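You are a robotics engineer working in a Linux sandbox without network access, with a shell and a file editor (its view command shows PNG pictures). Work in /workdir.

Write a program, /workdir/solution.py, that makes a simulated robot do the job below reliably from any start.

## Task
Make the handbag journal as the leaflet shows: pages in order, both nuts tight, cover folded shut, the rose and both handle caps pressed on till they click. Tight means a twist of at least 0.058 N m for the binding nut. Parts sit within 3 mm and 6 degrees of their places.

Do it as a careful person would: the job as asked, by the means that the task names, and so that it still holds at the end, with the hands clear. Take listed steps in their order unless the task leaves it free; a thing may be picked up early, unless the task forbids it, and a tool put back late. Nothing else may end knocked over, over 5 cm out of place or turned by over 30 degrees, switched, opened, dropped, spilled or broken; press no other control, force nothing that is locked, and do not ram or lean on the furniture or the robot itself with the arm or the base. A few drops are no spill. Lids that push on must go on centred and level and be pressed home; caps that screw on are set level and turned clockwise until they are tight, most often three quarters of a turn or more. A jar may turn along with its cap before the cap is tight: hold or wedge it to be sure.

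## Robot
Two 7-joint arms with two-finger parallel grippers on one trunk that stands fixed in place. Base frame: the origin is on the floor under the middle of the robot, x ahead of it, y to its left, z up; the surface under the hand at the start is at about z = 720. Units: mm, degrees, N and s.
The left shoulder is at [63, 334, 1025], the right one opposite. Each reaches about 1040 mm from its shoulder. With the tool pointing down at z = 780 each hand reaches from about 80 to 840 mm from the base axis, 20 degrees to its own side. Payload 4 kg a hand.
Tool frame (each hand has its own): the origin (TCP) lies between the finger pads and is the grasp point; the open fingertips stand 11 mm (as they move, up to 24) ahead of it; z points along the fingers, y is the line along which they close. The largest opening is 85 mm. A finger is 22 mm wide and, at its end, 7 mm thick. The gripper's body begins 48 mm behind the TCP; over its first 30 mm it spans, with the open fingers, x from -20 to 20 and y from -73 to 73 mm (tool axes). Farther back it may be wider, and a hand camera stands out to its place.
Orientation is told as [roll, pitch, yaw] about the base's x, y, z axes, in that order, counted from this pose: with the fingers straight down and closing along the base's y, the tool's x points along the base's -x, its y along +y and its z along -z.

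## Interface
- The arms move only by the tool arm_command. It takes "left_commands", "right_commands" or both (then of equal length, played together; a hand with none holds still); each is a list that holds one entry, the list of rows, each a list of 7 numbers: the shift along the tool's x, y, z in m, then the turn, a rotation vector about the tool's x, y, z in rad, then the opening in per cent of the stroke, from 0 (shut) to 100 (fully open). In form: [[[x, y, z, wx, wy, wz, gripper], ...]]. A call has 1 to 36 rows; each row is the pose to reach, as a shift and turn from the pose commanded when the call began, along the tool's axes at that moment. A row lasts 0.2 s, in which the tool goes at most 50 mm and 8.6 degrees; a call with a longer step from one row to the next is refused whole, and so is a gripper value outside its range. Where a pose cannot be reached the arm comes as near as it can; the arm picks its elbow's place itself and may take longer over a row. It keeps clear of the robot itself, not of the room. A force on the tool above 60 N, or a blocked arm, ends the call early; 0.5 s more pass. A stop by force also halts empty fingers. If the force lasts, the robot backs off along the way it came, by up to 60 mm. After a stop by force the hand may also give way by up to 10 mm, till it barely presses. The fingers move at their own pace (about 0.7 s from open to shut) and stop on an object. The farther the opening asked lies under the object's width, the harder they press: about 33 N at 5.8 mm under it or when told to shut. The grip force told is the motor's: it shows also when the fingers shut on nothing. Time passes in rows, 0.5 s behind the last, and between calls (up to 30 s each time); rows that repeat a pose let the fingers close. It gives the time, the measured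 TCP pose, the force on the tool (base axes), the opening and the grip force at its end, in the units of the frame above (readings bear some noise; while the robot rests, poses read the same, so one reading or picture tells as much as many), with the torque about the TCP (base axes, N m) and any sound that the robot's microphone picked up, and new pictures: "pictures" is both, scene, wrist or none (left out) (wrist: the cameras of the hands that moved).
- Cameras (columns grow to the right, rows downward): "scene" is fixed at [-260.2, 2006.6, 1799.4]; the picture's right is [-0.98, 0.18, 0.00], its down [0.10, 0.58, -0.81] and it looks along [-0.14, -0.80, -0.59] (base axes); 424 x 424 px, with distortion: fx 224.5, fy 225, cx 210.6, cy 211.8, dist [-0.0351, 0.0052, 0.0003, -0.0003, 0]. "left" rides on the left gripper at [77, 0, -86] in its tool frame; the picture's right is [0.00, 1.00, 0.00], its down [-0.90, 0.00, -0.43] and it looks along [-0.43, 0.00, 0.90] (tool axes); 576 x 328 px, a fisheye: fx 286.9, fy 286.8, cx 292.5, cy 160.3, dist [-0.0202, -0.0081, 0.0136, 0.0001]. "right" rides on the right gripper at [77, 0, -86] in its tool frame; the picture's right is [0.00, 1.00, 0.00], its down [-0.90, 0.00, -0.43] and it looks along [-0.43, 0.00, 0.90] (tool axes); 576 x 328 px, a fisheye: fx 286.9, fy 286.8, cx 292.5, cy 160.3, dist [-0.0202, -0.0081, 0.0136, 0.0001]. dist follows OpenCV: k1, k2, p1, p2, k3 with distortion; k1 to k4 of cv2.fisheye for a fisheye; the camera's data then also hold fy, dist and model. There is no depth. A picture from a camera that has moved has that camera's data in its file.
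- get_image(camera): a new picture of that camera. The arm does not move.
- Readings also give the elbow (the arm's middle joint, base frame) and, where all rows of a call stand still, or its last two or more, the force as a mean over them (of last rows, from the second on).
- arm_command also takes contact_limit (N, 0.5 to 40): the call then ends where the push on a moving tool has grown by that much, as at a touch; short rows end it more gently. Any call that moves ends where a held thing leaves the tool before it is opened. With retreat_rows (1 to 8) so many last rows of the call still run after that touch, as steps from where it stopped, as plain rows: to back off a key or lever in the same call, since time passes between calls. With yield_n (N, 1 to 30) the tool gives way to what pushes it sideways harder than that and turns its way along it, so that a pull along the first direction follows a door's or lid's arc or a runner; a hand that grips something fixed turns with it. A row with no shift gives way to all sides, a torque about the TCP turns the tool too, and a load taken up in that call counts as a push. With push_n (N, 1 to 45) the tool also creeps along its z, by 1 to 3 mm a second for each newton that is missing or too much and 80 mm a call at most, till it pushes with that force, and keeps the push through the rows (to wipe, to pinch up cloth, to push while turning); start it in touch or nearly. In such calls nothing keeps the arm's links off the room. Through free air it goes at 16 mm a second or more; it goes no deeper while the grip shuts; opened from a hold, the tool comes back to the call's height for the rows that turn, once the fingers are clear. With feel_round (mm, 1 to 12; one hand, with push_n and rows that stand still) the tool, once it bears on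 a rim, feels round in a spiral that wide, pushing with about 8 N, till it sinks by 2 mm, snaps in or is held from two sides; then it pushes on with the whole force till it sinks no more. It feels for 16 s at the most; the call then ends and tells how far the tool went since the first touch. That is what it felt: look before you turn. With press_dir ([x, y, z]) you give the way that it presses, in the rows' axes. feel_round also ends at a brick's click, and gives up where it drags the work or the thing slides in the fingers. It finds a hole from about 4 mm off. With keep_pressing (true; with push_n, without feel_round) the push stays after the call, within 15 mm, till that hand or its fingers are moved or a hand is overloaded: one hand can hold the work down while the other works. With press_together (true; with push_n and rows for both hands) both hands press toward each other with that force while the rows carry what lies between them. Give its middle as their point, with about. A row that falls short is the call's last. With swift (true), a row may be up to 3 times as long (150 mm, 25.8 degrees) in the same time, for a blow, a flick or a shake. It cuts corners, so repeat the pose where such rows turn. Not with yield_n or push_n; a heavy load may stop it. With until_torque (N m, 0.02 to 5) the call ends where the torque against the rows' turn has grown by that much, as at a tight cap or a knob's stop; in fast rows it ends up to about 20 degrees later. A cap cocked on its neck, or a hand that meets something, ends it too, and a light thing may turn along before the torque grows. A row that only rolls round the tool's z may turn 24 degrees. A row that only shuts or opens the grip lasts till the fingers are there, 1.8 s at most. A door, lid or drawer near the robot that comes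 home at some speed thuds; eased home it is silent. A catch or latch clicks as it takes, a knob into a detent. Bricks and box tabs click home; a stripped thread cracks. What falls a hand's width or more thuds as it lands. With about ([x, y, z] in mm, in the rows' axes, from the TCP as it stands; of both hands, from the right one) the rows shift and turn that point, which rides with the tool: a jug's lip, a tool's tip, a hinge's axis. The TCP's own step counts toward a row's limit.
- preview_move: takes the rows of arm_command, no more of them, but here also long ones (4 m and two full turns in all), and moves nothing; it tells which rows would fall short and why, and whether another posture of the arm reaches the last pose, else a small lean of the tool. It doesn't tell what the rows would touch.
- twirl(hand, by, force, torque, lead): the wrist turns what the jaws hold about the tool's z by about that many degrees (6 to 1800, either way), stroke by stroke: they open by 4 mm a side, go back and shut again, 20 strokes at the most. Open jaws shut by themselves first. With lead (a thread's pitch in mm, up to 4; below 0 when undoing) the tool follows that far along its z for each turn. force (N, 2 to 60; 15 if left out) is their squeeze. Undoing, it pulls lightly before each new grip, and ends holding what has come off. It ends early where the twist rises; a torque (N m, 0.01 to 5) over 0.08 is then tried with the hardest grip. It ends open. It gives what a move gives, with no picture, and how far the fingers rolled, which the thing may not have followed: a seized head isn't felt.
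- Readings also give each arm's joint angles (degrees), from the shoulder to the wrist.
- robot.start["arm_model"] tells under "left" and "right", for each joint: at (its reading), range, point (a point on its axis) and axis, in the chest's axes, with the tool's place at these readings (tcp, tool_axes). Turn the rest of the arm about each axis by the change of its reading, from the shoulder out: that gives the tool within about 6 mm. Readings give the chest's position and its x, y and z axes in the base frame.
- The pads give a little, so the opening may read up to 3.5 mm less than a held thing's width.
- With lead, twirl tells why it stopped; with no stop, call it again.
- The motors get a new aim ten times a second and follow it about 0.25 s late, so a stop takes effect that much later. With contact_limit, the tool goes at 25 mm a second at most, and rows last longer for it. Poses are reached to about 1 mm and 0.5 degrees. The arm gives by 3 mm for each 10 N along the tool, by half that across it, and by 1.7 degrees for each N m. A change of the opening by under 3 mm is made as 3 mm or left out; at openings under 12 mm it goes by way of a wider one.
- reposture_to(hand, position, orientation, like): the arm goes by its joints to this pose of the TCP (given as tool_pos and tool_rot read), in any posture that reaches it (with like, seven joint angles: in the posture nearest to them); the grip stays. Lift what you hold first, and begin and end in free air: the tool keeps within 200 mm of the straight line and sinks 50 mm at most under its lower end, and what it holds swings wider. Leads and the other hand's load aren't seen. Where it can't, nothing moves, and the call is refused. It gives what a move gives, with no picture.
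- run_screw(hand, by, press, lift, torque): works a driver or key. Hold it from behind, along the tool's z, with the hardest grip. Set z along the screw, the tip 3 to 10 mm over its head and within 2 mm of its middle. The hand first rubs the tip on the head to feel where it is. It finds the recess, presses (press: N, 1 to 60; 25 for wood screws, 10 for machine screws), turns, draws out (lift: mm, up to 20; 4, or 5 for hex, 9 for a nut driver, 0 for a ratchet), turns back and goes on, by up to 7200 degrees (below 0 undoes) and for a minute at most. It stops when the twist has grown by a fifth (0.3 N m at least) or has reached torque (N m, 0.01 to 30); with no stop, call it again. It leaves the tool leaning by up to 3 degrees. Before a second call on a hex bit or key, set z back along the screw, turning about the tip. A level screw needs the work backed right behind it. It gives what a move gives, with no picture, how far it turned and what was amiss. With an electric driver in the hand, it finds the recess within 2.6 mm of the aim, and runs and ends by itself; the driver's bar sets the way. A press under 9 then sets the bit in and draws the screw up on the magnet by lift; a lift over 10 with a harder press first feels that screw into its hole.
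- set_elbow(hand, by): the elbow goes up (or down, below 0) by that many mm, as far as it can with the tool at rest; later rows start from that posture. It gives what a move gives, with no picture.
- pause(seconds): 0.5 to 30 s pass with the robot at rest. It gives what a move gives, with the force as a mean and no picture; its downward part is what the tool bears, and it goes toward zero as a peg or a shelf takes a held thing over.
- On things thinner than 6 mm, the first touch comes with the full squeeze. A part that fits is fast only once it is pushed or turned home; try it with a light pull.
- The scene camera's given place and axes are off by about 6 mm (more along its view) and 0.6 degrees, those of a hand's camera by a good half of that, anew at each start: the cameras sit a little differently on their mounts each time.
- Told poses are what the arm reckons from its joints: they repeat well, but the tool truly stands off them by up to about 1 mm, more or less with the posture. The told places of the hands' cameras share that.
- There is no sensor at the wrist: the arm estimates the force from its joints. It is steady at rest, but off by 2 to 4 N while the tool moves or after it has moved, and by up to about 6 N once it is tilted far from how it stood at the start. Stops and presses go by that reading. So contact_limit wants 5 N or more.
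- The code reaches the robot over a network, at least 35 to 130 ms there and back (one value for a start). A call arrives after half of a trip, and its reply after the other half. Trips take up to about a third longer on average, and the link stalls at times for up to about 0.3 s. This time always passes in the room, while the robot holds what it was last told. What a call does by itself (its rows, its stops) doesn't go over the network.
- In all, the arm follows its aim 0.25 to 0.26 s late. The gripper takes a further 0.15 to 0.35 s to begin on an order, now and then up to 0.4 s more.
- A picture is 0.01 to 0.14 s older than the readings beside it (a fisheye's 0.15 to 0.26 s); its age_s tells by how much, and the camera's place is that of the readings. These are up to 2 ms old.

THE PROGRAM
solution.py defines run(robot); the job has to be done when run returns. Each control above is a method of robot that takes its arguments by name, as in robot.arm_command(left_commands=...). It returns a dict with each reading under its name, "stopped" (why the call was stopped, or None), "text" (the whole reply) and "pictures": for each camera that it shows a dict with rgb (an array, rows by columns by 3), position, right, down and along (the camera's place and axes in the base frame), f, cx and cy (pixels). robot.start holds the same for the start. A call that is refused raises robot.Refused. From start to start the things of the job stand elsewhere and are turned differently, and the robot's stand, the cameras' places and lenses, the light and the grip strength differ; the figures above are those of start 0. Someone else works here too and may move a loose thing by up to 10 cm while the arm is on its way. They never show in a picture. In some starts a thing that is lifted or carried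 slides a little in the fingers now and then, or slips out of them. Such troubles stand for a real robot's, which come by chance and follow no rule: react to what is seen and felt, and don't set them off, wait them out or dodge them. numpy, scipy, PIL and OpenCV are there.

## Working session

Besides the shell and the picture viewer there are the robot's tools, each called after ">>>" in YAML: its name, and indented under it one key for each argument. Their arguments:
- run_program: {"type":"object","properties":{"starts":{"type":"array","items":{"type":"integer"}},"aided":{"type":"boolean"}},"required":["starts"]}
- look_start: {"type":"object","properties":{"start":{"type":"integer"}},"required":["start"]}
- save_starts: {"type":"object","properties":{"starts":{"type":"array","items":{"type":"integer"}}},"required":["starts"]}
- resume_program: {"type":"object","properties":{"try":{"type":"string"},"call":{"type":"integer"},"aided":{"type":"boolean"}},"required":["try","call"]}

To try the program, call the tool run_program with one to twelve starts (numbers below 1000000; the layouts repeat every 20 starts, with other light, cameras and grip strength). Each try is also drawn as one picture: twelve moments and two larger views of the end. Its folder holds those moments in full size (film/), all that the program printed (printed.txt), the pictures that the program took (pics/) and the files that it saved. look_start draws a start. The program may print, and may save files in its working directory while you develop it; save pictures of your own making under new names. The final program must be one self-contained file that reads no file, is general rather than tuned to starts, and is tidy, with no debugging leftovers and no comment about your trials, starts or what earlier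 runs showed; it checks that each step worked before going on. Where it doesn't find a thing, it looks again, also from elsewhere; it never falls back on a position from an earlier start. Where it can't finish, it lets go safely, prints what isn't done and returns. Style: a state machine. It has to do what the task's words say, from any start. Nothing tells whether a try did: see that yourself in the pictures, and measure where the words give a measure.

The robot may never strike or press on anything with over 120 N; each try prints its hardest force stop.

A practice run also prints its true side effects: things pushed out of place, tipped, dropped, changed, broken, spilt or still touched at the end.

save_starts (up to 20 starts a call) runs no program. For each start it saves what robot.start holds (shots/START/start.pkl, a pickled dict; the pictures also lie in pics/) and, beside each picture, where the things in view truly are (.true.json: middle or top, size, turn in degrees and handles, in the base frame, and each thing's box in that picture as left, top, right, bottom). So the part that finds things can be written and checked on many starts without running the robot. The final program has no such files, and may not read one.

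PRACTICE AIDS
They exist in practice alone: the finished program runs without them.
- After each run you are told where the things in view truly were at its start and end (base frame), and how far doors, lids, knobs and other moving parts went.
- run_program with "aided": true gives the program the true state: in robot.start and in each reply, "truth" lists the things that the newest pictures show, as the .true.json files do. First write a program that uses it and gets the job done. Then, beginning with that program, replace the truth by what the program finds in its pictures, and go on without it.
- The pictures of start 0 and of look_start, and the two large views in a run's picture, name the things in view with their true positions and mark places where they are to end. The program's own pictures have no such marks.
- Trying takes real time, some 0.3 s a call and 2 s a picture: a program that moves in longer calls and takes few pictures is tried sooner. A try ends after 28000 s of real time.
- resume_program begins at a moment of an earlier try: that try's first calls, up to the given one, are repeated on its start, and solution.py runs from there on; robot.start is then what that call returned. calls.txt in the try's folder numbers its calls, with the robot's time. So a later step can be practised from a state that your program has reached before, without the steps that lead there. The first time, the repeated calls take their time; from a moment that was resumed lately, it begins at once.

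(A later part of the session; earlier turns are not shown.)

```bash
cd /workdir && cat src/g_bench.py
```

```text
# ---------------------------------------------------------------- finding and handling things

class State(Enum):
    SURVEY = "finding the cover and the pressing block"
    SEAT_COVER = "laying the cover on the block"
    CALIBRATE = "measuring the cameras against the cover"
    STACK_PAGES = "stacking the pages"
    SET_NUTS = "setting the nuts on their posts"
    TIGHTEN_NUTS = "tightening the nuts"
    MAKE_ROOM = "making room to fold"
    FOLD_FRONT = "folding the front panel"
    FOLD_FLAP = "folding the flap"
    PRESS_ROSE = "pressing the rose on"
    LAY_HANDLE = "laying the handle on its pins"
    PRESS_CAPS = "pressing the caps on"
    CHECK = "checking the finished journal"
    DONE = "done"


ACROSS = (165.0, 180.0, 195.0)      # yaws at which the picture's long side lies along the bench
FLAP_V = 32.0                       # where along its width the flap is folded and held


class Bench:
    """What is known of the things on the bench, and the skills to find, take and press them."""

    def __init__(self, robot):
        self.robot = robot
        self.left, self.right = Arm(robot, "left"), Arm(robot, "right")
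        self.block = self.cover = self.handle = self.handle_view = None
        self.calibrated = self.folded = self.clasped = False
        self.unchecked = False      # a part was carried toward its place, and may or may not be there
        self.pages, self.colours = {}, None
        self.leads = {NUT: [], ROSE: [], CAP: []}

    def use(self, arm):
        """Gets the other arm out of the way, unless it is holding the cover down."""
        other = self.right if arm is self.left else self.left
        if not other.pressing:
            other.park()
        return arm

    def on_cover(self, arm, point=(0, 0, 0)):
        """The cover's pose, shifted to a point of it, as an arm measures it."""
        return arm.bias @ self.cover @ pose(point)

    def seat(self):
        return self.block @ flat((SEAT_ON_BLOCK, 0, CARD))

    def sweep(self, arm, *first):
        """Points to look at: where the arm last let go, some others, and then the whole bench from there outward."""
        first = [point for point in (arm.let_go_at, *first) if point is not None]
        columns = (320, 60) if self.right.pressing else (320, 30, -240)
        rest = [self.block[:3, 3] + (x, arm.side * y, 0) for y in columns for x in (-140, 20)]
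        return first + (sorted(rest, key=lambda point: norm(point - first[0])) if first else rest)

    # -- the cover

    def find_cover(self):
        """Looks for the open cover, at its last place first."""
        arm = self.use(self.left)
        points = [vec(x, y, BLOCK_Z) for x in (560, 400) for y in (100, 350, -150)]
        if self.cover is not None:
            points.insert(0, apply(self.cover, (20, 0, 0)))
        for point in points:
            view = arm.look(point, 265, ACROSS)
            cover, score = spot_cover(view)
            if score > 0.38:
                cover = fit_cover(view, cover, ANY_WAY)
                if cover is not None:
                    self.cover = cover
                    return view
        raise Trouble("the cover was not found")

    def find_block(self, view):
        """Looks again from over where the block seems to be, till it is in the middle of the picture."""
        for point in (vec(*self.cover[:2, 3], BLOCK_Z) + (0, y, 0) for y in (-200, 200, 0)):
            for _ in range(3):
                block, score = spot_block(view, self.cover)
                if score < 0.3:
                    break
                if abs(block[1, 3] - view.position[1]) < 45 and score > 0.38:
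                    self.block = block
                    self.left.fence = self.right.fence = block[0, 3] + 125
                    return
                view = self.left.look(block[:3, 3], 265, ACROSS)
            view = self.left.look(point, 265, ACROSS)
        raise Trouble("the pressing block was not found")

    def track(self, arm, view, reach=12):
        """Brings the cover's pose up to date from a close picture; tells whether that showed it."""
        guess = self.on_cover(arm)
        cover = fit_bag(view, guess, self.clasped, reach) if self.folded else fit_cover(view, guess, ON_LEVEL)
        if cover is not None:
            self.cover = inverse(arm.bias) @ cover
        return cover is not None

    def look_at_cover(self, arm, point, height, yaws, aside=0.2):
        """A picture of a point of the cover, with its pose brought up to date; looks from higher up if need be."""
        for rise, reach in ((0, 12), (80, 110), (0, 12)):
            view = arm.look(self.on_cover(arm, point)[:3, 3], height + rise, yaws, aside)
            if self.track(arm, view, reach) and not rise:
                return view
        raise Trouble("the cover is not where it was", None if self.folded else State.SEAT_COVER)

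    def bag_view(self):
        """A picture of the folded bag and its handle from above, with the bag's pose brought up to date."""
        return self.look_at_cover(self.use(self.right), HANDLE_SEAT[:3, 3], 175, [-90], aside=0.1)

    # -- pages and handle

    def find_pages(self, names):
        """Finds all the pages the first time, and notes their colours; later, at least the first of some names."""
        arm, finds, again = self.use(self.left), [], self.colours is not None
        colours, seat = self.colours or PAGE_COLOURS, self.on_cover(arm, (PAGE_SEAT, 0, 0))
        for count, point in enumerate(self.sweep(arm, *(self.block[:3, 3] + (-165, y, 0) for y in (95, -95)))):
            view = arm.look(point, 250, ACROSS)
            for z, tilt in ((PAGE_Z - 6, 8), (PAGE_Z + 4, 8), (PAGE_Z + 16, 8)) if again else ((PAGE_Z, 0),):
                finds += [find for find in spot_pages(view, z, tilt) if norm((find[1] - seat)[:2, 3]) > 8
                          or names[0] in name_colours([find[2]], colours, PAGE_ORDER)]
            finds = [self.without_glare(find) for find in distinct(finds, 20)]
            named = name_colours([find[2] for find in finds], colours, names)
            if len(named) == len(names) or again and count >= 2 and names[0] in named:
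                self.pages = {name: finds[index][1] for name, index in named.items()}
                self.colours = self.colours or {name: finds[index][2] for name, index in named.items()}
                return
        raise Trouble("the pages were not found")

    def without_glare(self, find):
        """A page that shows white from afar is looked at closely, as its colour may be drowned."""
        quality, page, colour = find
        if colour.min() < 235 or quality == np.inf:
            return find
        view = self.left.look(page[:3, 3], 135, aside=0.4)
        return np.inf, page, page_colour(view, page)

    def find_handle(self):
        arm = self.use(self.right)
        last = None if self.handle is None else apply(self.handle, HANDLE_MIDDLE)
        for point in self.sweep(arm, last, *(self.block[:3, 3] + (20, y, 0) for y in (-300, -150))):
            view = self.handle_view = arm.look(point, 240, ACROSS)
            handle, score = spot_handle(view, lambda grid: under_cover(self.cover, grid) & (not self.folded))
            self.handle = fit_handle([view], handle) if score > 0.4 else None
            if self.handle is not None:
                return
        raise Trouble("the handle was not found")

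    def take_handle(self, place):
        """Takes the handle near the apex of its arc, where the fingers have room and a place for it is in reach."""
        arm, doubt = self.right, 0 if self.calibrated else 9
        grid, busy = clutter(self.handle_view, BLOCK_Z)
        options = []
        for run in BEAD_PITCH * np.arange(-5, 6):
            bead, along = bead_at(run)
            sunk = np.clip((BLOCK_Z + 2.5 - apply(self.handle, bead)[2]) / 2, 0, 1)
            for yaw in (0, 180):
                hold = pose(bead + UP * (finger_reach(2 * BEAD_RADIUS) - 5), tool(heading(along) + yaw))
                cost = arm.awkward(self.handle @ hold) + arm.awkward(place @ hold) + abs(run) / 5
                options.append((cost + sunk * self.fouling(grid, busy, BEAD_RADIUS, self.handle @ hold), hold))
        _, hold = min(options, key=lambda option: option[0])
        view = arm.shoot(raised(self.handle @ hold, 45), place @ hold, opening=28 + doubt)
        handle = fit_handle([view, self.handle_view] if self.calibrated else [view], self.handle)
        if handle is None:
            raise Trouble("the handle is not where it was")
        self.handle = handle
        arm.pick(handle, raised(handle @ hold, -doubt), 2 * BEAD_RADIUS, 0, clear=16 + 2 * doubt, slack=5 + 2 * doubt)

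    def crowding(self, handle, height):
        """Whether the handle lies on the cover's seat, or higher than a height where the flap is hooked."""
        u, v, z = apply(inverse(self.seat()) @ handle, BEADS[:, 0]).T
        return ((u > -165) & (u < 200) & (abs(v) < 78) | (u > -225) & (abs(v - FLAP_V) < 28) & (z > height)).any()

    def clear_handle(self, height):
        """Moves the handle away from the block if it is in the way; tells whether it was."""
        self.find_handle()
        if not self.crowding(self.handle, height):
            return False
        place = at_height(levelled(self.handle), BOARD_Z + BEAD_RADIUS)
        while self.crowding(moved(place, 12 * self.block[:3, 0]), -np.inf):
            place = moved(place, -5 * self.block[:3, 0])
        arm = self.right
        self.take_handle(place)
        arm.travel(arm.putting(at_height(place, BLOCK_Z + BEAD_RADIUS + 4)), height=790)
        arm.touch(arm.putting(at_height(place, BLOCK_Z + BEAD_RADIUS)))
        arm.release()
        self.handle = place
        return True

    # -- nuts, rose and caps

    def arm_for(self, kind):
        return self.use(self.right if kind is CAP else self.left)

    def loose(self, point, view=None):
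        """Whether a loose part may lie at a point: not on the leaflet, nor at or behind a post or an eyelet."""
        fittings = apply(self.cover, POST_POINTS if self.folded else [*POST_POINTS, *EYELETS])
        if view is not None:
            fittings = view.on_plane(view.pixel(fittings), point)
        return point[0] < self.block[0, 3] + 135 and np.linalg.norm((fittings - point)[:, :2], axis=1).min() > 9

    def note_leads(self, view, kind):
        leads = []
        for clue, spot in spot_parts(view, kind):
            if self.loose(spot[:3, 3], view):
                shape = max(locate([view], kind.lying(spot[:3, 3], *stance), kind.shape, 3)[1] for stance in ROUGH_STANCES)
                leads.append((min(clue, 0.7) + shape - 0.4 * under_cover(self.cover, spot[:3, 3]), spot))
        self.leads[kind] = distinct(self.leads[kind] + leads, 12)

    def inspect(self, arm, kind, lead):
        """Looks closely at a lead from two sides, and at both ends if it lies tipped; gives the part and the pictures."""
        views = [arm.look(lead[:3, 3], 150)]
        spots = [spot[:3, 3] for _, spot in spot_parts(views[0], kind) if norm((spot - lead)[:2, 3]) < 14]
        if spots:
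            views.append(arm.look(spots[0], 145, arm.yaw + vec(-120, -90, 90, 120), aside=0.5))
            part, score = fit_part(views, kind, spots[0])
            if score > 0.22 and kind.suits(views, kind.middle(part)) and self.loose(part[:3, 3]):
                if 10 < tilt_of(part) < 170 or score < 0.4:
                    views += [arm.look(kind.middle(part), 145, heading(part[:3, 2]) + end + vec(-20, 0, 20), aside=0.75)
                              for end in (0, 180)]
                    part, score = fit_part(views, kind, spots[0])
                if score > 0.3 and min(locate([view], part, kind.shape, 0.5)[1] for view in views[:2]) > 0.15:
                    return part, views
        self.note_leads(views[0], kind)
        return None

    def find_part(self, kind):
        """Follows up the leads for a kind of part, sweeping the bench for more; the find stays the first lead.

        Places where grasps came to nothing are left till last.
        """
        arm, refuted = self.arm_for(kind), []
        points = self.sweep(arm, self.leads[kind][0][1][:3, 3] if self.leads[kind] else None)
        for count, point in enumerate([None, *points]):
            if point is not None:
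                self.note_leads(arm.look(point, 230, ACROSS), kind)
            last = count == len(points)
            while self.leads[kind] and self.leads[kind][0][0] > (0.3 if last else 1.0 if count < 3 else 0.85):
                lead = self.leads[kind].pop(0)[1]
                if len(refuted) > 15 or any(norm((lead - other)[:2, 3]) < 8 for other in refuted):
                    continue
                if not last and sum(norm((lead - grasp)[:2, 3]) < 14 for grasp in arm.fumbles) > 2:
                    self.leads[kind].append((0.31, lead))
                    continue
                found = self.inspect(arm, kind, lead)
                if found:
                    self.leads[kind].insert(0, (2.0, pose(kind.middle(found[0]))))
                    return found
                refuted.append(lead)
        raise Trouble(f"no loose {kind.name} was found")

    def take_part(self, arm, kind, part, views, grasp, *later):
        """Looks once more from just over a grasp, and takes the part."""
        view = arm.shoot(raised(grasp, 32), *later, opening=2 * kind.radius + 16)
        seen, score = locate([view], part, kind.shape, 3, 0.25)
        if score < 0.25:
            arm.fumbles.append(grasp)
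            raise Trouble(f"the {kind.name} is not where it was")
        if gap(seen, part)[0] < 1.2:
            seen, _ = fit_edges([view, *views], seen, kind.shape, (3, 3, 2, 0, 0, 0), (0.8,))
        arm.pick(seen, moved(grasp, (seen - part)[:3, 3]), 2 * kind.radius, kind.squeeze,
                 clear=kind.height + 2, slack=3 if tilt_of(part) < 10 else 7)

    def restage(self, kind, part, views):
        """Sets a part down on a free spot nearby, turned as far toward upright as one grasp allows."""
        arm, tilt = self.arm_for(kind), tilt_of(part)
        middle, floor = kind.middle(part), kind.lowest(part)
        grid, busy = clutter(views[0], floor)
        options = []
        for direction in [heading(part[:3, 2])] if 10 < tilt < 170 else ALL_YAWS:
            for camera, lean in ((camera, lean) for camera in (180, 0) for lean in (-20, -10, 0, 10, 20, 26)):
                tip = vec(*middle[:2], floor + 1 + 11 * np.sin(np.radians(abs(lean)))) - toward(direction) * lean / 10
                grasp = (pose(tip, tool(direction + camera, toward(direction + 90) * lean))
                         @ pose(-UP * finger_reach(2 * kind.radius)))
                by = min(tilt, lean + (10 if not camera else 44 if tilt < 100 else 54))
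                short = max(0, tilt - by - (25 if tilt < 120 else 100))
                cost = self.cramped(arm, grasp) + self.fouling(grid, busy, kind.radius, grasp) + abs(lean - tilt / 4) / 4
                options.append((cost + 2 * short, grasp, toward(direction + 90) * -by))
        _, grasp, righting = min(options, key=lambda option: option[0])
        stance = turn(righting) @ part[:3, :3]
        u, v, _ = np.moveaxis(apply(inverse(self.seat()), grid), -1, 0)
        cost = (ndimage.maximum_filter(blur(busy, 4), 35) + ((abs(u) < 230) & (abs(v) < 105))
                + np.linalg.norm(grid - middle, axis=2) / 300
                - np.linalg.norm(grid - arm.shoulder, axis=2).clip(0, 440) / 150)
        spot = grid[np.unravel_index(cost.argmin(), cost.shape)]
        hold = inverse(part) @ grasp

        def trouble_at(place):
            again = pose(spot, turn(swing(UP, place[:3, 2]) / 4) @ TOOL_DOWN)
            return (self.cramped(arm, place @ hold) + (tilt_of(place) > 40) * arm.strain(again)
                    + max(0, 430 - norm(apply(place @ hold, WRIST) - arm.shoulder)) / 5)

        place = min((pose(spot, turn(UP * yaw) @ stance) for yaw in ALL_YAWS), key=trouble_at)
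        place = raised(place, TABLE_Z - 1 - kind.lowest(place))
        self.take_part(arm, kind, part, views, grasp)
        arm.travel(arm.putting(raised(place, 25)), height=800)
        arm.touch(arm.putting(place))
        self.leads[kind][0] = (2.0, pose(kind.middle(arm.load())))
        arm.release(14)

    def cramped(self, arm, target):
        """A cost for an awkward pose, and for one that brings the hand's body low over the cover."""
        u, v, z = apply(inverse(self.cover) @ target, HAND_HULL).T
        return arm.awkward(target) + 2 * np.max((50 - z)[(abs(u) < 110) & (abs(v) < 100)], initial=0)

    @staticmethod
    def fouling(grid, busy, radius, grasp):
        """A cost for whatever shows where the fingers would come down beside a thing of a radius."""
        centre = apply(grasp, UP * finger_reach(2 * radius))
        along, across, _ = np.moveaxis(abs((grid - centre) @ turn(UP * heading(grasp[:3, 1]))), -1, 0)
        under = (across < 13) & (along > radius + 4) & (along < radius + 19)
        return 150 * busy[under].sum() / (under.sum() + 1)

    def holds(self, arm, kind, seats):
        """The ways (cost, place, hold) to hold a part at some seats, each a place on the cover, pitch and offset."""
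        ways = [(abs(pitch) / 2, place, kind.hold(pitch, offset)) for place, pitch, offset in seats]
        return [(cost + arm.awkward(self.on_cover(arm) @ place @ hold), place, hold) for cost, place, hold in ways]

    def fetch(self, kind, seats):
        """Takes a loose part for the most convenient of some seats, and gives that seat's place on the cover."""
        for _ in range(8):
            part, views = self.find_part(kind)
            if tilt_of(part) < 10:
                break
            self.restage(kind, part, views)
        else:
            raise Trouble(f"the {kind.name} would not stand upright")
        arm = self.arm_for(kind)
        grid, busy = clutter(views[0], part[2, 3] + 3)
        turns = [flat(part[:3, 3], yaw) for yaw in ALL_YAWS]
        fouling = [self.fouling(grid, busy, kind.radius, turned @ kind.hold(0, 0)) for turned in turns]
        options = [(cost + foul + arm.awkward(turned @ hold)
                    + abs(arm.winding(turned @ hold) - arm.winding(self.on_cover(arm) @ place @ hold)) / 60,
                    turned, hold, place)
                   for cost, place, hold in self.holds(arm, kind, seats) for turned, foul in zip(turns, fouling)]
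        _, part, hold, place = min(options, key=lambda option: option[0])
        self.take_part(arm, kind, part, views, part @ hold)
        return place

    def bring(self, arm, kind, place, top, height):
        """Carries the held part, at a height, over the top of a post, and lowers it toward its place on the cover."""
        for _ in range(2):
            over = arm.putting(self.on_cover(arm) @ at_height(place, top + 35))
            view = arm.shoot(over, height=height)
            part = fit_held(view, kind, arm.load())
            if part is None or abs(np.dot((part - arm.load())[:3, 3], arm.pose[:3, 0])) > 1.5:
                raise Trouble(f"the {kind.name} has slid in the fingers")
            arm.held = inverse(arm.pose) @ part
            if not self.track(arm, view):
                self.look_at_cover(arm, place[:3, 3], 170, arm.yaw + vec(-30, 0, 30))
                arm.travel(arm.putting(self.on_cover(arm) @ at_height(place, top + 35)), height=height)
            base = self.on_cover(arm) @ at_height(place, 0)
            arm.settle(arm.putting(raised(base, top + 6)), step=15)
            self.unchecked = True
            arm.touch(*(arm.putting(raised(base, z)) for z in (top + 2, place[2, 3] - 0.5)))
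            if self.foot(arm) > top - 2:
                arm.push(9, feel_round=2.5)
                arm.push(3)
            if self.foot(arm) < top - 2 and norm((arm.load() - base)[:2, 3]) < 3.5:
                self.leads[kind].pop(0)
                return
            self.unchecked = False
        raise Trouble(f"the {kind.name} did not go on its post")

    def foot(self, arm):
        """The held part's height over the back panel."""
        return (inverse(self.on_cover(arm)) @ arm.load())[2, 3]

    def press_on(self, kind, seats, top, height):
        """Sets a part on its post and presses till it clicks: in the fingers first, then from on top."""
        arm = self.arm_for(kind)
        arm.clicked = False
        if not self.unchecked:
            self.bring(arm, kind, self.fetch(kind, seats), top, height)
            arm.press_home((12, 19, 25))
            arm.release(6, rise=kind.height + 12)
        elif not self.right.pressing:
            self.bag_view()
        if not arm.clicked:
            _, place, hold = min(self.holds(arm, kind, seats), key=lambda option: option[0])
            rise = (finger_reach(0) - apply(inverse(hold), UP * kind.height)[2]) / -hold[2, 2]
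            tips = raised(self.on_cover(arm) @ place @ hold, rise)
            arm.travel(raised(tips, 14), height=height, opening=0)
            arm.settle(raised(tips, 10))
            arm.touch(raised(tips, 8), raised(tips, -6))
            self.unchecked = arm.pose[2, 3] > tips[2, 3] - 1
            if self.unchecked:
                arm.press_home((22, 30, 38, 45))
            arm.go(raised(arm.aim, 25), step=10)
        if not arm.clicked:
            raise Trouble(f"the {kind.name} did not click")
        self.unchecked = False

    # -- holding and folding the cover

    def finger(self, arm, u, v, z, width=0.0, outer=True, lean=49):
        """The leant hand whose lower finger has its tip's inner or outer corner at a point of the cover."""
        return (self.on_cover(arm, (u, v, z)) @ pose((0, 0, 0), tool(90, (0, arm.side * lean, 0)))
                @ pose((0, arm.side * (width / 2 + 4 * outer), -finger_reach(width))))

    def corner(self, arm):
        """Where on the cover the shut fingers' lower corner is."""
        return apply(inverse(self.on_cover(arm)) @ arm.pose, (0, -4 * arm.side, finger_reach(0)))

    def hold_down(self, u, v):
        """Holds the open cover on the block with the right hand's shut fingers."""
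        arm = self.right
        arm.travel(self.finger(arm, u, v, 12), height=790, opening=0)
        if not arm.touch(self.finger(arm, u, v, -4)) or abs(self.corner(arm)[2]) > 3:
            raise Trouble("the fingers did not come down on the cover")
        arm.hold(12)

    def lead_panel(self, arm, v, width, path):
        """Leads a panel along a path: the angles of its strip and of itself, and the finger's place on it."""
        strip = SPINE_WIDTH if arm.side > 0 else STRIP_WIDTH
        points = [vec(SPINE_HINGE, -CARD / 2, 0) + strip * toward(first) + run * toward(second)
                  + CARD / 2 * toward(second - 90) for first, second, run in path]
        arm.go(*(self.finger(arm, arm.side * u, v, z, width, outer=second > 130)
                 for (u, z, _), (_, second, _) in zip(points, path)), step=8, opening=width, loaded=True)

    def hook_panel(self, arm, v, width, end):
        """Gets the lower finger under the end of a panel that overhangs the block."""
        def at(depth, z):
            return self.finger(arm, end - arm.side * depth, v, z, width, outer=False)

        arm.travel(at(-9, 20), opening=width)
        arm.settle(at(-9, -2.6), step=6)
        arm.go(at(3, -2.8), at(6, -2.3), at(9, 0), at(12, 4), step=2.5)

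    def close_panel(self, arm, v, width, last, height, places):
        """Shuts the fingers over a panel, comes down on it from a height, and wipes along it through some places.

        The strip leans in too far as it is led; the wipe draws the panel back till its eyelet drops over the post.
        """
        for opening in np.linspace(width, 0, int(width / 25) + 2)[1:]:
            self.lead_panel(arm, v, opening, [last])
        arm.go(self.finger(arm, places[0], v, height), step=3)
        if not arm.touch(self.finger(arm, places[0], v, 19)):
            raise Trouble("the panel did not come along")
        arm.push(7, rows=3)
        arm.push(9, *((u - self.corner(arm)[0]) * self.cover[:3, 0] for u in places[1:]), rows=4)
```

```bash
cd /workdir && cat src/h_job.py; cat opt.py; cat tr.py res.py
```

```text
# ---------------------------------------------------------------- the job

FRONT_RISE = ((5, 5, 86), (10, 10, 82), (20, 20, 74), (30, 30, 70), (45, 45, 67), (60, 60, 64), (75, 75, 61),
              (90, 90, 58), (95, 100, 54), (98, 110, 48), (101, 120, 41))
FRONT_OVER = ((101, 130, 37), (101, 140, 34), (101, 149, 33))
FLAP_PATH = ((8, 9, 42), (16, 18, 41), (28, 31, 40), (42, 46, 39), (56, 62, 39), (70, 77, 38), (84, 92, 38),
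             (93, 107, 38), (95, 120, 37), (95, 135, 37), (95, 147, 37))
STROKE_TURN, STROKES, TIGHT = 260.0, 6, 0.11
MOST_VISITS = 25


class Job(Bench):
    """One method for each state. It does one piece of work, checks it, and gives the next state."""

    def __init__(self, robot):
        super().__init__(robot)
        self.first_views = [self.left.view(), self.right.view()]
        self.missing_pages = list(PAGE_ORDER)
        self.bare_posts, self.loose_nuts, self.bare_pins = [0, 1], {}, [1, 0]

    def survey(self):
        cover, score = max(map(spot_cover, self.first_views), key=lambda find: find[1])
        if self.cover is None and score > 0.38:
            self.cover = cover
        self.right.straighten()
        self.right.park()
        self.left.straighten()
        self.find_block(self.find_cover())
        return State.SEAT_COVER

    def seat_cover(self):
        self.find_cover()
        offset = inverse(self.seat()) @ self.cover
        if abs(offset[0, 3]) < 15 and abs(offset[1, 3]) < 7 and abs(yaw_of(offset)) < 5 and tilt_of(offset) < 2:
            self.cover = at_height(levelled(self.cover), BLOCK_Z + CARD)
            return State.CALIBRATE
        if self.clear_handle(np.inf):
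            return State.SEAT_COVER
        arm = self.use(self.left)
        hold = pose(CLASP_POST + UP * (12 + finger_reach(5)), tool(0))
        by = 90 - yaw_of(self.cover) % 360
        midway = flat(self.seat()[:3, 3] - (35, 0, 0), yaw_of(self.cover) + by / 2)
        view = arm.shoot(raised(self.cover @ hold, 45), midway @ hold, self.seat() @ hold, opening=26)
        self.cover = fit_cover(view, self.cover, ANY_WAY)
        if self.cover is None:
            raise Trouble("the cover is not where it was")
        arm.pick(self.cover, self.cover @ hold, 5, 0, clear=28, slack=3)
        arm.go(arm.putting(at_height(self.cover, 765)), step=8)
        arm.go(*(arm.putting(at_height(place, 765)) for place in (midway, self.seat())), step=20)
        arm.go(arm.putting(raised(self.seat(), 15)), step=8, rest=3, pictures="wrist")
        held = fit_cover(arm.view(), arm.load(), ANY_WAY)
        if held is not None:
            arm.held = inverse(arm.pose) @ held
        arm.settle(arm.putting(raised(self.seat(), 8)), step=8)
        arm.touch(arm.putting(raised(self.seat(), -14)))
        self.cover = self.seat()
        arm.release(14)
        return State.SEAT_COVER

    def calibrate(self):
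        if not self.calibrated:
            covers = [self.calibrate_arm(self.use(arm)) for arm in (self.right, self.left)]
            self.cover, self.right.bias = covers[1], covers[0] @ inverse(covers[1])
            self.calibrated = True
            self.find_block(self.find_cover())
            return State.SEAT_COVER
        self.cover = at_height(self.cover, self.cover_z)
        return State.STACK_PAGES

    def calibrate_arm(self, arm):
        """Feels for the cover's height, then finds the camera's errors from six pictures; gives the cover's pose."""
        centre = apply(self.cover, (10, 0, 0))
        views = [arm.shoot(arm.eased(pose(centre + shift, tool(yaw)), centre), opening=STROKE) for shift, yaw in
                 (((0, 0, 170), -90), ((0, 70, 85), -90), ((0, -70, 85), -120), ((0, 0, 85), -180),
                  ((0, 0, 85), -260), ((-30, 30, 75), -240))]
        feeler = arm.eased(pose(centre + UP * finger_reach(0), tool(-180)), centre)
        shut = arm.shoot(raised(feeler, 12), height=800, opening=0)
        if not arm.touch(raised(feeler, -10)):
            raise Trouble("the cover was not felt", State.SEAT_COVER)
        self.cover_z = apply(arm.pose, [(x, y, finger_reach(0)) for x in (-9, 9) for y in (-4, 4)])[:, 2].min()
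        arm.go(raised(arm.aim, 50), step=15)
        found = calibrate(views, shut, at_height(self.cover, self.cover_z), arm.correction)
        if found is None:
            raise Trouble("the cover's print was not found in all pictures", State.SEAT_COVER)
        arm.correction = found[0]
        return levelled(found[1])

    def stack_pages(self):
        if not self.missing_pages:
            return State.SET_NUTS
        name, level = self.missing_pages[0], PAGE_THICK * (len(PAGE_ORDER) - len(self.missing_pages) + 1)
        if not self.unchecked:
            self.lay_page(name, level)
        yaw = self.left.yaw
        stacked = any(self.page_shows(name, level, yaw + turned) for turned in (0, -50))
        self.unchecked = False
        if not stacked:
            raise Trouble(f"the {name} page does not lie on the stack")
        self.missing_pages.pop(0)
        return State.STACK_PAGES

    def lay_page(self, name, level):
        """Takes a page by its long edges and threads it on the binding posts."""
        arm = self.use(self.left)
        if name not in self.pages:
            self.find_pages(self.missing_pages)
        page = self.pages.pop(name)
        seat = self.on_cover(arm, (PAGE_SEAT, 0, level))
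        hold = min((pose((0, run, finger_reach(PAGE_WIDTH) - 5), tool(np.sign(run) * 90)) for run in (40, -40)),
                   key=lambda hold: arm.awkward(page @ hold) + arm.awkward(seat @ hold))
        view = arm.shoot(raised(page @ hold, 40), seat @ hold, height=800, opening=PAGE_WIDTH + 12)
        page = fit_page(view, page, (30, 30, 8, 1, 1, 30))
        if page is None:
            raise Trouble(f"the {name} page is not where it was")
        page = levelled(page) if tilt_of(page) < 2.5 else page
        arm.pick(page, page @ hold, PAGE_WIDTH, PAGE_WIDTH - 2, clear=9, slack=4)
        over = BINDING_HEIGHT + PAGE_THICK - level
        for _ in range(3):
            view = arm.shoot(arm.putting(raised(seat, over + 22)), height=810)
            page = likeliest([view], arm.slips(range(-16, 17, 4)), lambda eye: PAGE_OUTLINE, 3)
            page = fit_page(view, page, (10, 10, 3, 3, 3, 5), reach=3)
            if page is None:
                raise Trouble(f"the {name} page has slid in the fingers")
            arm.held = inverse(arm.pose) @ page
            if not self.track(arm, view):
                raise Trouble("the cover is not where it was", State.SEAT_COVER)
            seat = self.on_cover(arm, (PAGE_SEAT, 0, level))
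            arm.settle(arm.putting(raised(seat, over + 4)), step=10)
            self.unchecked = True
            arm.touch(*(arm.putting(raised(seat, height)) for height in (over + 1.5, 3)))
            if arm.load()[2, 3] < seat[2, 3] + over - 3:
                arm.release(rise=30)
                return
            self.unchecked = False
        raise Trouble(f"the {name} page did not go over the posts")

    def page_shows(self, name, level, yaw):
        """Whether a picture with the hand at a yaw shows a page on the posts at a level, and not the one below."""
        view = self.look_at_cover(self.use(self.left), (PAGE_SEAT, 0, level), 135, [yaw], aside=0.25)
        seat = self.on_cover(self.left, (PAGE_SEAT, 0, level))
        page = fit_page(view, seat, (5, 5, 5, 1, 1, 5), reach=2)
        return (page is not None and (abs(page - seat)[:3, 3] < 2.5).all()
                and name in name_colours([page_colour(view, page)], self.colours, PAGE_ORDER[:PAGE_ORDER.index(name) + 1][-2:]))

    def nut_height(self, post):
        """The height of the nut on a binding post, or None if there is none."""
        arm = self.left
        view = self.look_at_cover(arm, BINDING_POSTS[post] + UP * NUT_LOOSE, 130, (-120, -90, -60), 0.6)
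        return height_on_post(view, NUT, self.on_cover(arm, BINDING_POSTS[post])[:3, 3], np.arange(12, 25, 0.25))

    def set_nuts(self):
        if not self.bare_posts:
            return State.TIGHTEN_NUTS
        arm, post = self.left, self.bare_posts[0]
        self.right.park()
        seats = [(flat(BINDING_POSTS[post] + UP * NUT_LOOSE, yaw), pitch, 0)
                 for yaw in (150, 180, 210) for pitch in range(-18, 19, 6)]
        if not self.unchecked:
            self.bring(arm, NUT, self.fetch(NUT, seats), BINDING_HEIGHT, 800)
            arm.release(rise=30)
        height = self.nut_height(post)
        self.unchecked = False
        if height is None or height > NUT_LOOSE + 2:
            raise Trouble("the nut does not sit on its post")
        self.loose_nuts[self.bare_posts.pop(0)] = 0
        return State.SET_NUTS

    def tighten_nuts(self):
        if not self.loose_nuts:
            return State.MAKE_ROOM
        arm, post = self.left, min(self.loose_nuts)
        if not self.right.pressing:
            self.hold_down(-68, 0)
        height = self.nut_height(post)
        if height is None:
            del self.loose_nuts[post]
            self.bare_posts.append(post)
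            raise Trouble("a nut has come off its post", State.SET_NUTS)

        def grasp():
            foot = NUT_LOOSE - self.loose_nuts[post] * STROKE_TURN / 360 * NUT_PITCH
            upright = self.on_cover(arm, BINDING_POSTS[post] + UP * foot) @ NUT.hold(0, 0)
            return pose(upright[:3, 3], tool(arm.bearing(upright) - 180 + STROKE_TURN / 2))

        arm.travel(raised(grasp(), 12), height=800, opening=22)
        arm.settle(grasp(), step=6)
        while self.loose_nuts[post] < STROKES:
            arm.grip(NUT.squeeze)
            if arm.width < NUT.squeeze + 0.5:
                raise Trouble("the fingers did not close on the nut")
            arm.go(raised(arm.aim, -1), loaded=True)
            stopped = arm.roll(-STROKE_TURN, loaded=True)
            self.loose_nuts[post] += 1
            arm.grip(22)
            if stopped or arm.roll(STROKE_TURN):
                raise Trouble("the wrist was stopped while it turned the nut")
            arm.settle(grasp())
        stops = 0
        for _ in range(4):
            arm.adopt(self.robot.twirl(hand=arm.name, by=720, force=15, lead=NUT_PITCH, torque=TIGHT))
            stops += "twist" in (arm.reply["stopped"] or "")
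            if stops == 2:
                break
        arm.release(4, rise=30)
        height = self.nut_height(post)
        if stops < 2 or height is None or height > NUT_TIGHT + 1.5:
            raise Trouble("the nut is not tight on the pages")
        del self.loose_nuts[post]
        return State.TIGHTEN_NUTS

    def make_room(self):
        """Sees to it that nothing is in the way of the folding fingers, and that the rose is ready to be taken."""
        self.right.park()
        part, views = self.find_part(ROSE)
        u, v, _ = apply(inverse(self.cover), part[:3, 3])
        if tilt_of(part) > 10 or u < 220 and abs(v) < 30 or under_cover(self.cover, part[:3, 3], 12):
            self.restage(ROSE, part, views)
            return State.MAKE_ROOM
        return State.MAKE_ROOM if self.clear_handle(2 - BEAD_RADIUS) else State.FOLD_FRONT

    def fold_front(self):
        self.right.park()
        arm = self.left
        if not self.folded:
            self.look_at_cover(arm, (0, 0, 0), 170, (-120, -90))
        arm.travel(self.finger(arm, 190, 0, 40, STROKE, outer=False))
        self.hold_down(-44, 25)
        self.folded = True
        self.hook_panel(arm, 0, STROKE, 175)
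        self.lead_panel(arm, 0, STROKE, FRONT_RISE)
        self.hold_down(-75, 25)
        self.lead_panel(arm, 0, STROKE, FRONT_OVER)
        self.close_panel(arm, 0, STROKE, FRONT_OVER[-1], 40, (20, 34, 26))
        if self.corner(arm)[2] > 27:
            raise Trouble("the front panel's eyelet did not go over the clasp post")
        arm.hold(14)
        return State.FOLD_FLAP

    def fold_flap(self):
        arm = self.right
        self.hook_panel(arm, FLAP_V, 56, -137)
        self.lead_panel(arm, FLAP_V, 56, FLAP_PATH)
        self.close_panel(arm, FLAP_V, 56, FLAP_PATH[-1], 44, (-14, -36, -33))
        arm.go(self.finger(arm, *self.corner(arm), lean=60), loaded=True, rest=2, pictures="wrist")
        if locate([arm.view()], self.on_cover(arm), lambda eye: PRESSED_FLAP, 8, 0.5, (-2, 0, 2))[1] < 0.25:
            raise Trouble("the flap does not lie shut over the clasp post")
        arm.hold(12)
        self.left.go(moved(self.left.aim, 25 * self.cover[:3, 0] + 25 * UP), step=5)
        self.left.pressing = False
        return State.PRESS_ROSE

    def press_rose(self):
        arm = self.left
        seats = [(flat(CLASP_POST + UP * ROSE_HOME, 180), pitch, 0) for pitch in (0, -6, -12, -18)]
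        self.press_on(ROSE, seats, CLASP_HEIGHT, 820)
        self.clasped = True
        arm.park()
        self.right.go(raised(self.right.aim, 25), step=5)
        self.right.pressing = False
        return State.LAY_HANDLE

    def lay_handle(self):
        arm = self.right
        view = self.bag_view()
        seat = self.on_cover(arm) @ HANDLE_SEAT
        handle = fit_handle([view], seat)
        if handle is not None and (abs(apply(handle - seat, HANDLE_ENDS)) < (3.5, 3.5, 11.5)).all():
            return State.PRESS_CAPS
        self.find_handle()
        self.take_handle(seat)
        view = arm.shoot(arm.putting(raised(seat, 45)), height=CARRY_Z)
        handle = likeliest([view], arm.slips((-18, -12, -6, 0, 6, 12, 18), (-6, 0, 6)), handle_shape, 3)
        handle = fit_handle([view], handle, (5, 5, 3, 6, 6, 3))
        if handle is None:
            raise Trouble("the handle has slid in the fingers")
        arm.held = inverse(arm.pose) @ handle
        arm.go(arm.putting(raised(seat, 45)))
        arm.settle(arm.putting(raised(seat, PIN_HEIGHT + 4)), step=10)
        arm.touch(*(arm.putting(raised(seat, height)) for height in (PIN_HEIGHT + 1.5, 1.5)))
        arm.release()
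        self.handle = seat
        return State.LAY_HANDLE

    def press_caps(self):
        if not self.bare_pins:
            return State.CHECK
        pin = EAR_PINS[self.bare_pins[0]]
        outward = np.sign(pin[1]) * 105
        seats = [(flat(pin + UP * CAP_HOME, outward + 90 - 90 * way), way * pitch, way * min(4, 4 - pitch / 4))
                 for way in (1, -1) for pitch in range(-12, 19, 6)]
        self.press_on(CAP, seats, PIN_HEIGHT, 805)
        self.bare_pins.pop(0)
        return State.PRESS_CAPS

    def check(self):
        """Looks whether the bag is still shut under its rose, and both caps are on their pins."""
        arm = self.right
        self.bag_view()
        for index, pin in enumerate(EAR_PINS):
            post = self.on_cover(arm, pin)[:3, 3]
            if height_on_post(arm.look(post, 135, [-270], aside=0.6), CAP, post, [CAP_HOME], 2.5) is None:
                self.bare_pins.append(index)
        if self.bare_pins:
            raise Trouble("a cap is not on its pin", State.PRESS_CAPS)
        return State.DONE

    def recover(self, everything=False):
        """Puts back what is held and lifts the hands clear; a hand that holds the cover down stays, till the end."""
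        for arm in (self.left, self.right):
            arm.pressing &= not everything
            try:
                if not arm.pressing:
                    arm.withdraw()
            except (Trouble, self.robot.Refused):
                arm.held = None
                arm.grip(arm.width + 10)


def run(robot):
    job, state, visits = Job(robot), State.SURVEY, Counter()
    while state is not State.DONE and visits[state] < MOST_VISITS:
        visits[state] += 1
        try:
            state = getattr(job, state.name.lower())()
        except (Trouble, robot.Refused, ValueError, cv2.error) as trouble:
            print(f"Trouble while {state.value}: {trouble}")
            job.recover()
            state = getattr(trouble, "back", None) or state
    job.recover(everything=True)
    job.left.park()
    job.right.park()
    if state is State.DONE:
        print("The journal is finished.")
    else:
        print("Not done:", ", ".join(later.value for later in list(State)[list(State).index(state):-1]))

import os
START=int(os.getcwd().split('start')[-1].split('_')[0])
rng=np.random.default_rng(START)
LIMIT={s.name:12 for s in State}; LIMIT.update({"FOLD_FRONT":2,"FOLD_FLAP":4,"CHECK":1}); TMAX=1300
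PLAN={}
if START in (40,41,42): STOP="SET_NUTS"; PLAN={'STACK_PAGES':[1,0,1,0,1,0,1,0,1,0]}; TMAX=700
elif START in (43,44,45): SKIP=("STACK_PAGES",); STOP="TIGHTEN_NUTS"; PLAN={'SET_NUTS':[1,1,1,0,1,1,1,0]}; TMAX=900
else: SKIP=("SET_NUTS","TIGHTEN_NUTS"); PLAN={'PRESS_ROSE':[1,0],'LAY_HANDLE':[1,0],'PRESS_CAPS':[1,0,1,0]}
_pick=Arm.pick
def pick(self,thing,grasp,width,squeeze,**k):
    _pick(self,thing,grasp,width,squeeze,**k)
    st=SNAPS[max(SNAPS)][0]
    if sys._getframe(2).f_code.co_name=='restage' or not PLAN.get(st) or not PLAN[st].pop(0): return
    f=rng.choice([0,0,.4,.8]); goal=pickle.loads(SNAPS[max(SNAPS)][1])['cover'][:3,3]
    if st in('PRESS_ROSE',): f=min(f,.4)
    up=at_height(self.aim,805 if st!='LAY_HANDLE' or not f else 835); self.go(up,step=20)
    up=moved(up,f*(goal-up[:3,3])*[1,1,0]); lean=rng.uniform(-1,1)*(8 if st in('STACK_PAGES','LAY_HANDLE') else 35)
    up=pivoted(up,apply(up,UP*20),up[:3,1]*lean)
    self.move(up,step=25); log('   DROP',f,round(lean),P(self.load()))
    self.grip(self.width+8); self.move(raised(self.aim,15)); self.grip(squeeze)
    raise Trouble('dropped on purpose')
Arm.pick=pick
import sys


import time, functools, pickle
T0=time.time()
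np.set_printoptions(suppress=True,linewidth=200,precision=2)
def P(m): return None if m is None else (m[:3,3].round(1).tolist(),round(yaw_of(m),1),round(tilt_of(m),1))
def extra(r): return '|'.join(l for l in r['text'].split('\n') if l.strip() and not l.startswith(('left_','right_','time_s','chest','left joints','right joints','pictures','picture')))
class Log:
    f=open('log.txt','w'); t=0; n=0; pics=[]
def log(*a):
    print(f'[{Log.n} {Log.t:.0f}s]',*a,file=Log.f,flush=True)
def S(x):
    if isinstance(x,np.ndarray): return P(x) if x.shape==(4,4) else x.astype(float).round(2).tolist() if x.size<12 else '..'
    if isinstance(x,(tuple,list)): return [S(y) for y in x[:6]]
    if isinstance(x,np.ndarray) and x.shape==(3,): return [round(float(y),1) for y in x]
    if isinstance(x,(float,np.floating)): return round(float(x),2)
    if isinstance(x,View): return f'V{getattr(x,"n","")}'
    if isinstance(x,(Kind,Arm)): return x.name
    if callable(x): return 'f'
    return x
def traced(name,nargs=0,depth=[0]):
    fn=globals()[name]
    @functools.wraps(fn)
    def w(*a,**k):
        depth[0]+=1
        try: r=fn(*a,**k)
        finally: depth[0]-=1
        if depth[0]==0 or name=='fit_edges' and Log.top: log('  ',name,*S(a[:nargs]),'->',S(r))
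        return r
    globals()[name]=w
Log.top=False
for n,k in (('spot_cover',1),('spot_block',1),('fit_cover',2),('calibrate',0),('fit_page',2),('spot_pages',1),('spot_handle',1),('fit_handle',2),('fit_bag',2),('fit_part',3),('height_on_post',2),('locate',2),('fit_held',3),('likeliest',1),('fit_edges',1)): traced(n,k)
_fp=fit_part
def fit_part(views,kind,point):
    r=_fp(views,kind,point); T=[t for t in (getattr(Log,'truth',None) or []) if kind.name in t['name']]; m=kind.middle(r[0])
    if T:
        t=min(T,key=lambda t:norm(t['centre']-m)); log('     true',t['centre'],'yaw',t['yaw'],'tilt',t['tilt'],'| fit',m.round(1).tolist(),'dir',round(heading(r[0][:3,2])),'tilt',round(tilt_of(r[0])))
    return r
def method(cls,name,after=None):
    fn=getattr(cls,name)
    def w(self,*a,**k):
        r=fn(self,*a,**k)
        log('  ',getattr(self,'name',''),name,*S(a[:2]),'->',S(r),*(after(self,*a) if after else ()))
        return r
    setattr(cls,name,w)
def st(a,*_): return P(a.pose),'w',a.width,'F',a.reply[a.name+'_wrist_force'],'q',[int(q) for q in a.joints]
for n in('touch','push','pick','grip','roll'): method(Arm,n,st)
for n in('foot','corner'): method(Bench,n)
_nl=Bench.note_leads
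def note_leads(self,view,kind):
    global locate
    keep=locate; locate=locate.__wrapped__
    _nl(self,view,kind); locate=keep
    log('   leads',kind.name,S(view),[(round(float(q),2),int(p[0,3]),int(p[1,3])) for q,p in self.leads[kind][:6]])
Bench.note_leads=note_leads
_view=Arm.view
def view(self):
    v=_view(self); v.n=Log.n; Log.pics.append((Log.n,self.name,self.correction.copy(),self.width,list(v.picture["position"]),self.pose)); return v
Arm.view=view
class Spy:
    def __init__(self,robot): self.robot=robot; self.start=robot.start; self.Refused=robot.Refused
    def __getattr__(self,name):
        def call(**k):
            try: r=getattr(self.robot,name)(**k)
            except self.robot.Refused as e: log('REFUSED',name,e); raise
            Log.n+=1; Log.t=r.get('time_s',Log.t); e=extra(r)[:400].partition('truth')[0]; Log.truth=r.get('truth') or getattr(Log,'truth',None)
            if e and 'changed by as much as was asked' not in e or 'sound' in e: log('   !',name,e[:330])
            return r
        return call
def snapshot(job):
    d={k:v for k,v in job.__dict__.items() if k not in('robot','left','right','leads','first_views','handle_view')}
    d['leads']={k.name:v for k,v in job.leads.items()}
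    for a in(job.left,job.right): d[a.name]={k:v for k,v in a.__dict__.items() if k not in('robot','reply')}
    return pickle.dumps(d)
STOP=None; SKIP=(); SNAPS={}
for s in list(State)[:-1]:
    def wrapstate(s,fn):
        def w(self):
            if STOP and list(State).index(s)>=list(State).index(State[STOP]): return State.DONE
            if s.name in SKIP: return list(State)[list(State).index(s)+1]
            print(f'{s.name[:9]}@{Log.n}',end=' '); log('==',s.name,'real',int(time.time()-T0))
            SNAPS[Log.n]=(s.name,snapshot(self)); pickle.dump({'snaps':SNAPS,'pics':Log.pics},open('snaps.pkl','wb'))
            try: return fn(self)
            except Exception as e: log('XX',type(e).__name__,e); raise
        return w
    setattr(Job,s.name.lower(),wrapstate(s,getattr(Job,s.name.lower())))
_run=run
def run(robot):
    try: _run(Spy(robot))
    finally:
        pickle.dump({'snaps':SNAPS,'pics':Log.pics},open('snaps.pkl','wb')); print('end',Log.n,Log.t,'real',int(time.time()-T0))

RESUME=None
_init=Job.__init__
def init(self,robot):
    if RESUME is None: return _init(self,robot)
    class R0: start=pickle.load(open(f'/workdir/shots/{START%20}/start.pkl','rb'))
    _init(self,R0); self.robot=robot
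    name,d=pickle.load(open(f'/workdir/runs/{RESUME[0]}/snaps.pkl','rb'))['snaps'][RESUME[1]]; Log.n=RESUME[1]
    for k,v in pickle.loads(d).items():
        if k in('left','right'):
            a=getattr(self,k); a.__dict__.update(v); a.robot=robot; a.read(robot.start)
        elif k=='leads': self.leads={kk:v[kk.name] for kk in (NUT,ROSE,CAP)}
        else: setattr(self,k,v)
    Job.survey=lambda self: State[name]
Job.__init__=init
class Quit(BaseException): pass
LIMIT={}; SEEN=Counter(); TMAX=1700
_rec=Job.recover
def recover(self,everything=False):
    if not everything:
        st=SNAPS[max(SNAPS)][0]; SEEN[st]+=1
        if SEEN[st]>=LIMIT.get(st,3) or Log.t>TMAX: peek(self,'quit'); raise Quit
    _rec(self,everything)
Job.recover=recover
def peek(job,tag):
    for h in('left','right'):
        try: cv2.imwrite(f'peek_{Log.n:03d}_{tag}_{h}.jpg',np.asarray(job.robot.get_image(camera=h)['pictures'][h]['rgb'],np.uint8)[...,::-1])
        except Exception as e: log('peek',e)
def peeking(*names):
    for n in names:
        def mk(n,fn):
            def w(self,*a,**k):
                r=fn(self,*a,**k); log('  ',n,'done',st(self.left),st(self.right)); peek(self,n); return r
            return w
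        setattr(Job,n,mk(n,getattr(Job,n)))
_run2=run
def run(robot):
    try: _run2(robot)
    except Quit: print('QUIT')
```

View /workdir/view/a.png

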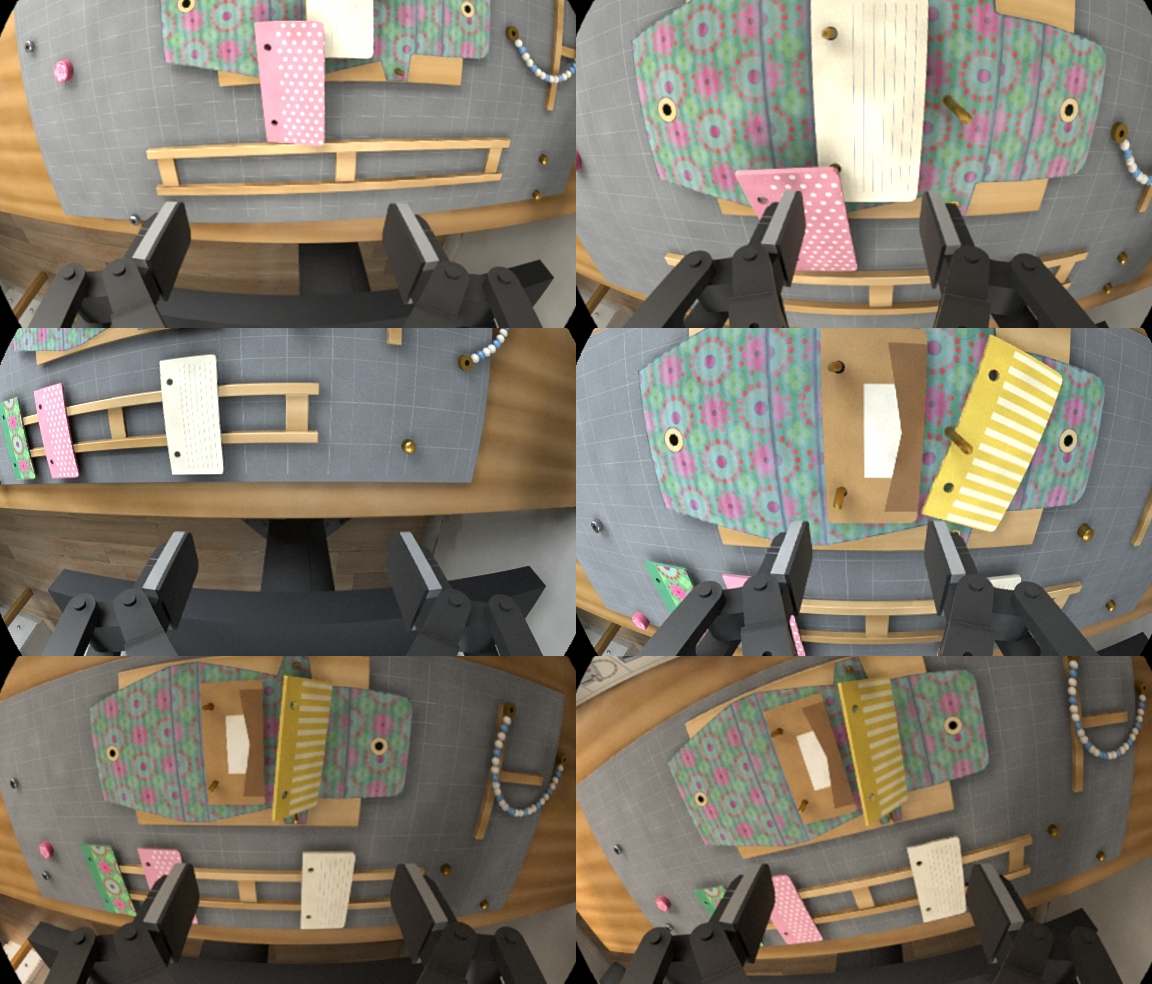

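```bash
cd /workdir && cat dev.py rl.py fake.py lg.sh sub.py; ls runs/028_start42 | head -20
```

```text
import glob,json,time,sys
exec(''.join(open(f).read() for f in sorted(glob.glob('/workdir/src/[a-e]*.py'))))
np.set_printoptions(suppress=True,linewidth=200,precision=2)
import pickle,re,functools
def campose(d):
    l,_,r=np.linalg.svd([d["right"],d["down"],d["along"]]); return pose(d["position"],(l@r).T)
@functools.lru_cache(None)
def offset(s,h):
    st=pickle.load(open(f'shots/{s}/start.pkl','rb'))
    return (campose(st['pictures'][h])@inverse(CAMERA_MOUNT))[:3,3]-st[h+'_tool_pos']
def load(f,corr=np.zeros(7),width=85.,hand=None):
    d=json.load(open(f[:-4]+'.json')); d['rgb']=cv2.imread(f)[...,::-1].copy()
    if hand is None:
        hand=campose(d)@inverse(CAMERA_MOUNT); m=re.search(r'(?:start|shots/)(\d+)',f)
        if m and int(m[1])<20: hand=moved(hand,-offset(int(m[1]),f[:-4].split('_')[-1]))
    return View(d,hand,width,corr)
def save(ims,cols=1,out='view/a.png',scale=1):
    ims=[np.clip(np.dstack([i]*3) if i.ndim==2 else i,0,255).astype(np.uint8) for i in ims]
    if scale!=1: ims=[cv2.resize(i,None,fx=scale,fy=scale,interpolation=cv2.INTER_CUBIC if scale>1 else cv2.INTER_AREA) for i in ims]
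    h=max(i.shape[0] for i in ims); w=max(i.shape[1] for i in ims)
    M=np.zeros(((len(ims)+cols-1)//cols*h,cols*w,3),np.uint8)
    for k,i in enumerate(ims): M[k//cols*h:k//cols*h+i.shape[0],k%cols*w:k%cols*w+i.shape[1]]=i
    cv2.imwrite(out,M[...,::-1])
def P(m): return None if m is None else (m[:3,3].round(2).tolist(),round(yaw_of(m),2),round(tilt_of(m),2))
def overlay(v,*sets,scale=3,crop=None):
    im=cv2.resize(np.clip(v.rgb,0,255).astype(np.uint8),None,fx=scale,fy=scale,interpolation=cv2.INTER_CUBIC)
    for pts,col in zip(sets,((255,0,0),(0,0,255),(0,200,0),(255,0,255),(0,255,255))):
        for q in v.pixel(np.asarray(pts).reshape(-1,3)): cv2.circle(im,tuple(int(round(x)) for x in (q+.5)*scale-.5),1,col,-1)
    if crop is not None: im=im[crop[1]*scale:crop[3]*scale,crop[0]*scale:crop[2]*scale]
    return im
def pics(run,hand): return sorted(glob.glob(f'runs/{run}/pics/*{hand}.png'))
def toolpose(v): return v.hand
from dev import *
import pickle
class Run:
    def __init__(s,name):
        s.dir=f'runs/{name}'; d=pickle.load(open(s.dir+'/snaps.pkl','rb')); s.snaps=d['snaps']; s.pics={}
        fs=glob.glob(s.dir+'/pics/*t.png'); ps=np.array([json.load(open(f[:-4]+'.json'))['position'] for f in fs]); ns=np.array([int(f.split('/')[-1].split('_')[0]) for f in fs])
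        for n,h,c,w,*pos in d['pics']:
            s.pics[n]=(fs[np.argmin(np.linalg.norm(ps-pos[0],axis=1)+abs(ns-n)*1e-5)],c,w,*pos[1:])
    def __call__(s,n): return load(*s.pics[n])
    def snap(s,n): return pickle.loads(s.snaps[max(k for k in s.snaps if k<=n)][1])
def crop(v,point,*sets,r=40,scale=5):
    c=v.pixel(point).round().astype(int); c=np.clip(c,[r,r],[576-r,328-r])
    return overlay(v,*sets,scale=scale,crop=(c[0]-r,c[1]-r,c[0]+r,c[1]+r))
def ol(v,shape,p): return apply(p,outline_of(shape,p,v)[:,0])
from rl import *
exec(''.join(open(f).read() for f in sorted(glob.glob('/workdir/src/[f-h]*.py'))))
class R0:
    def __init__(s,n): s.start=pickle.load(open(f'shots/{n%20}/start.pkl','rb'))
    class Refused(Exception): pass
def job_at(run,n):
    r=Run(run); d=r.snap(n); j=Job(R0(int(run.split('start')[1].split('_')[0])))
    for k,v in d.items():
        if k in('left','right'): getattr(j,k).__dict__.update(v)
        elif k=='leads': j.leads={kk:v[kk.name] for kk in (NUT,ROSE,CAP)}
        else: setattr(j,k,v)
    return r,j
#!/bin/bash
# lg.sh run from to
awk -v a=$2 -v b=$3 '{n=substr($1,2)+0} n>=a && n<=b' runs/$1/log.txt | grep -v " pick \| foot " | sed -e 's/ q \[.*//' -e 's/-> None (/(/' -e 's/\], /] /g' -e 's/, /,/g' -e 's/  */ /g' | cut -c1-${4:-200}
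def sub(f,*pairs):
    s=open(f).read()
    for a,b in pairs:
        assert s.count(a)==1,(f,a,s.count(a))
        s=s.replace(a,b)
    open(f,'w').write(s)
calls.txt
film
film.png
log.txt
peek_292_quit_left.jpg
peek_293_quit_right.jpg
pics
printed.txt
snaps.pkl
solution.py
```

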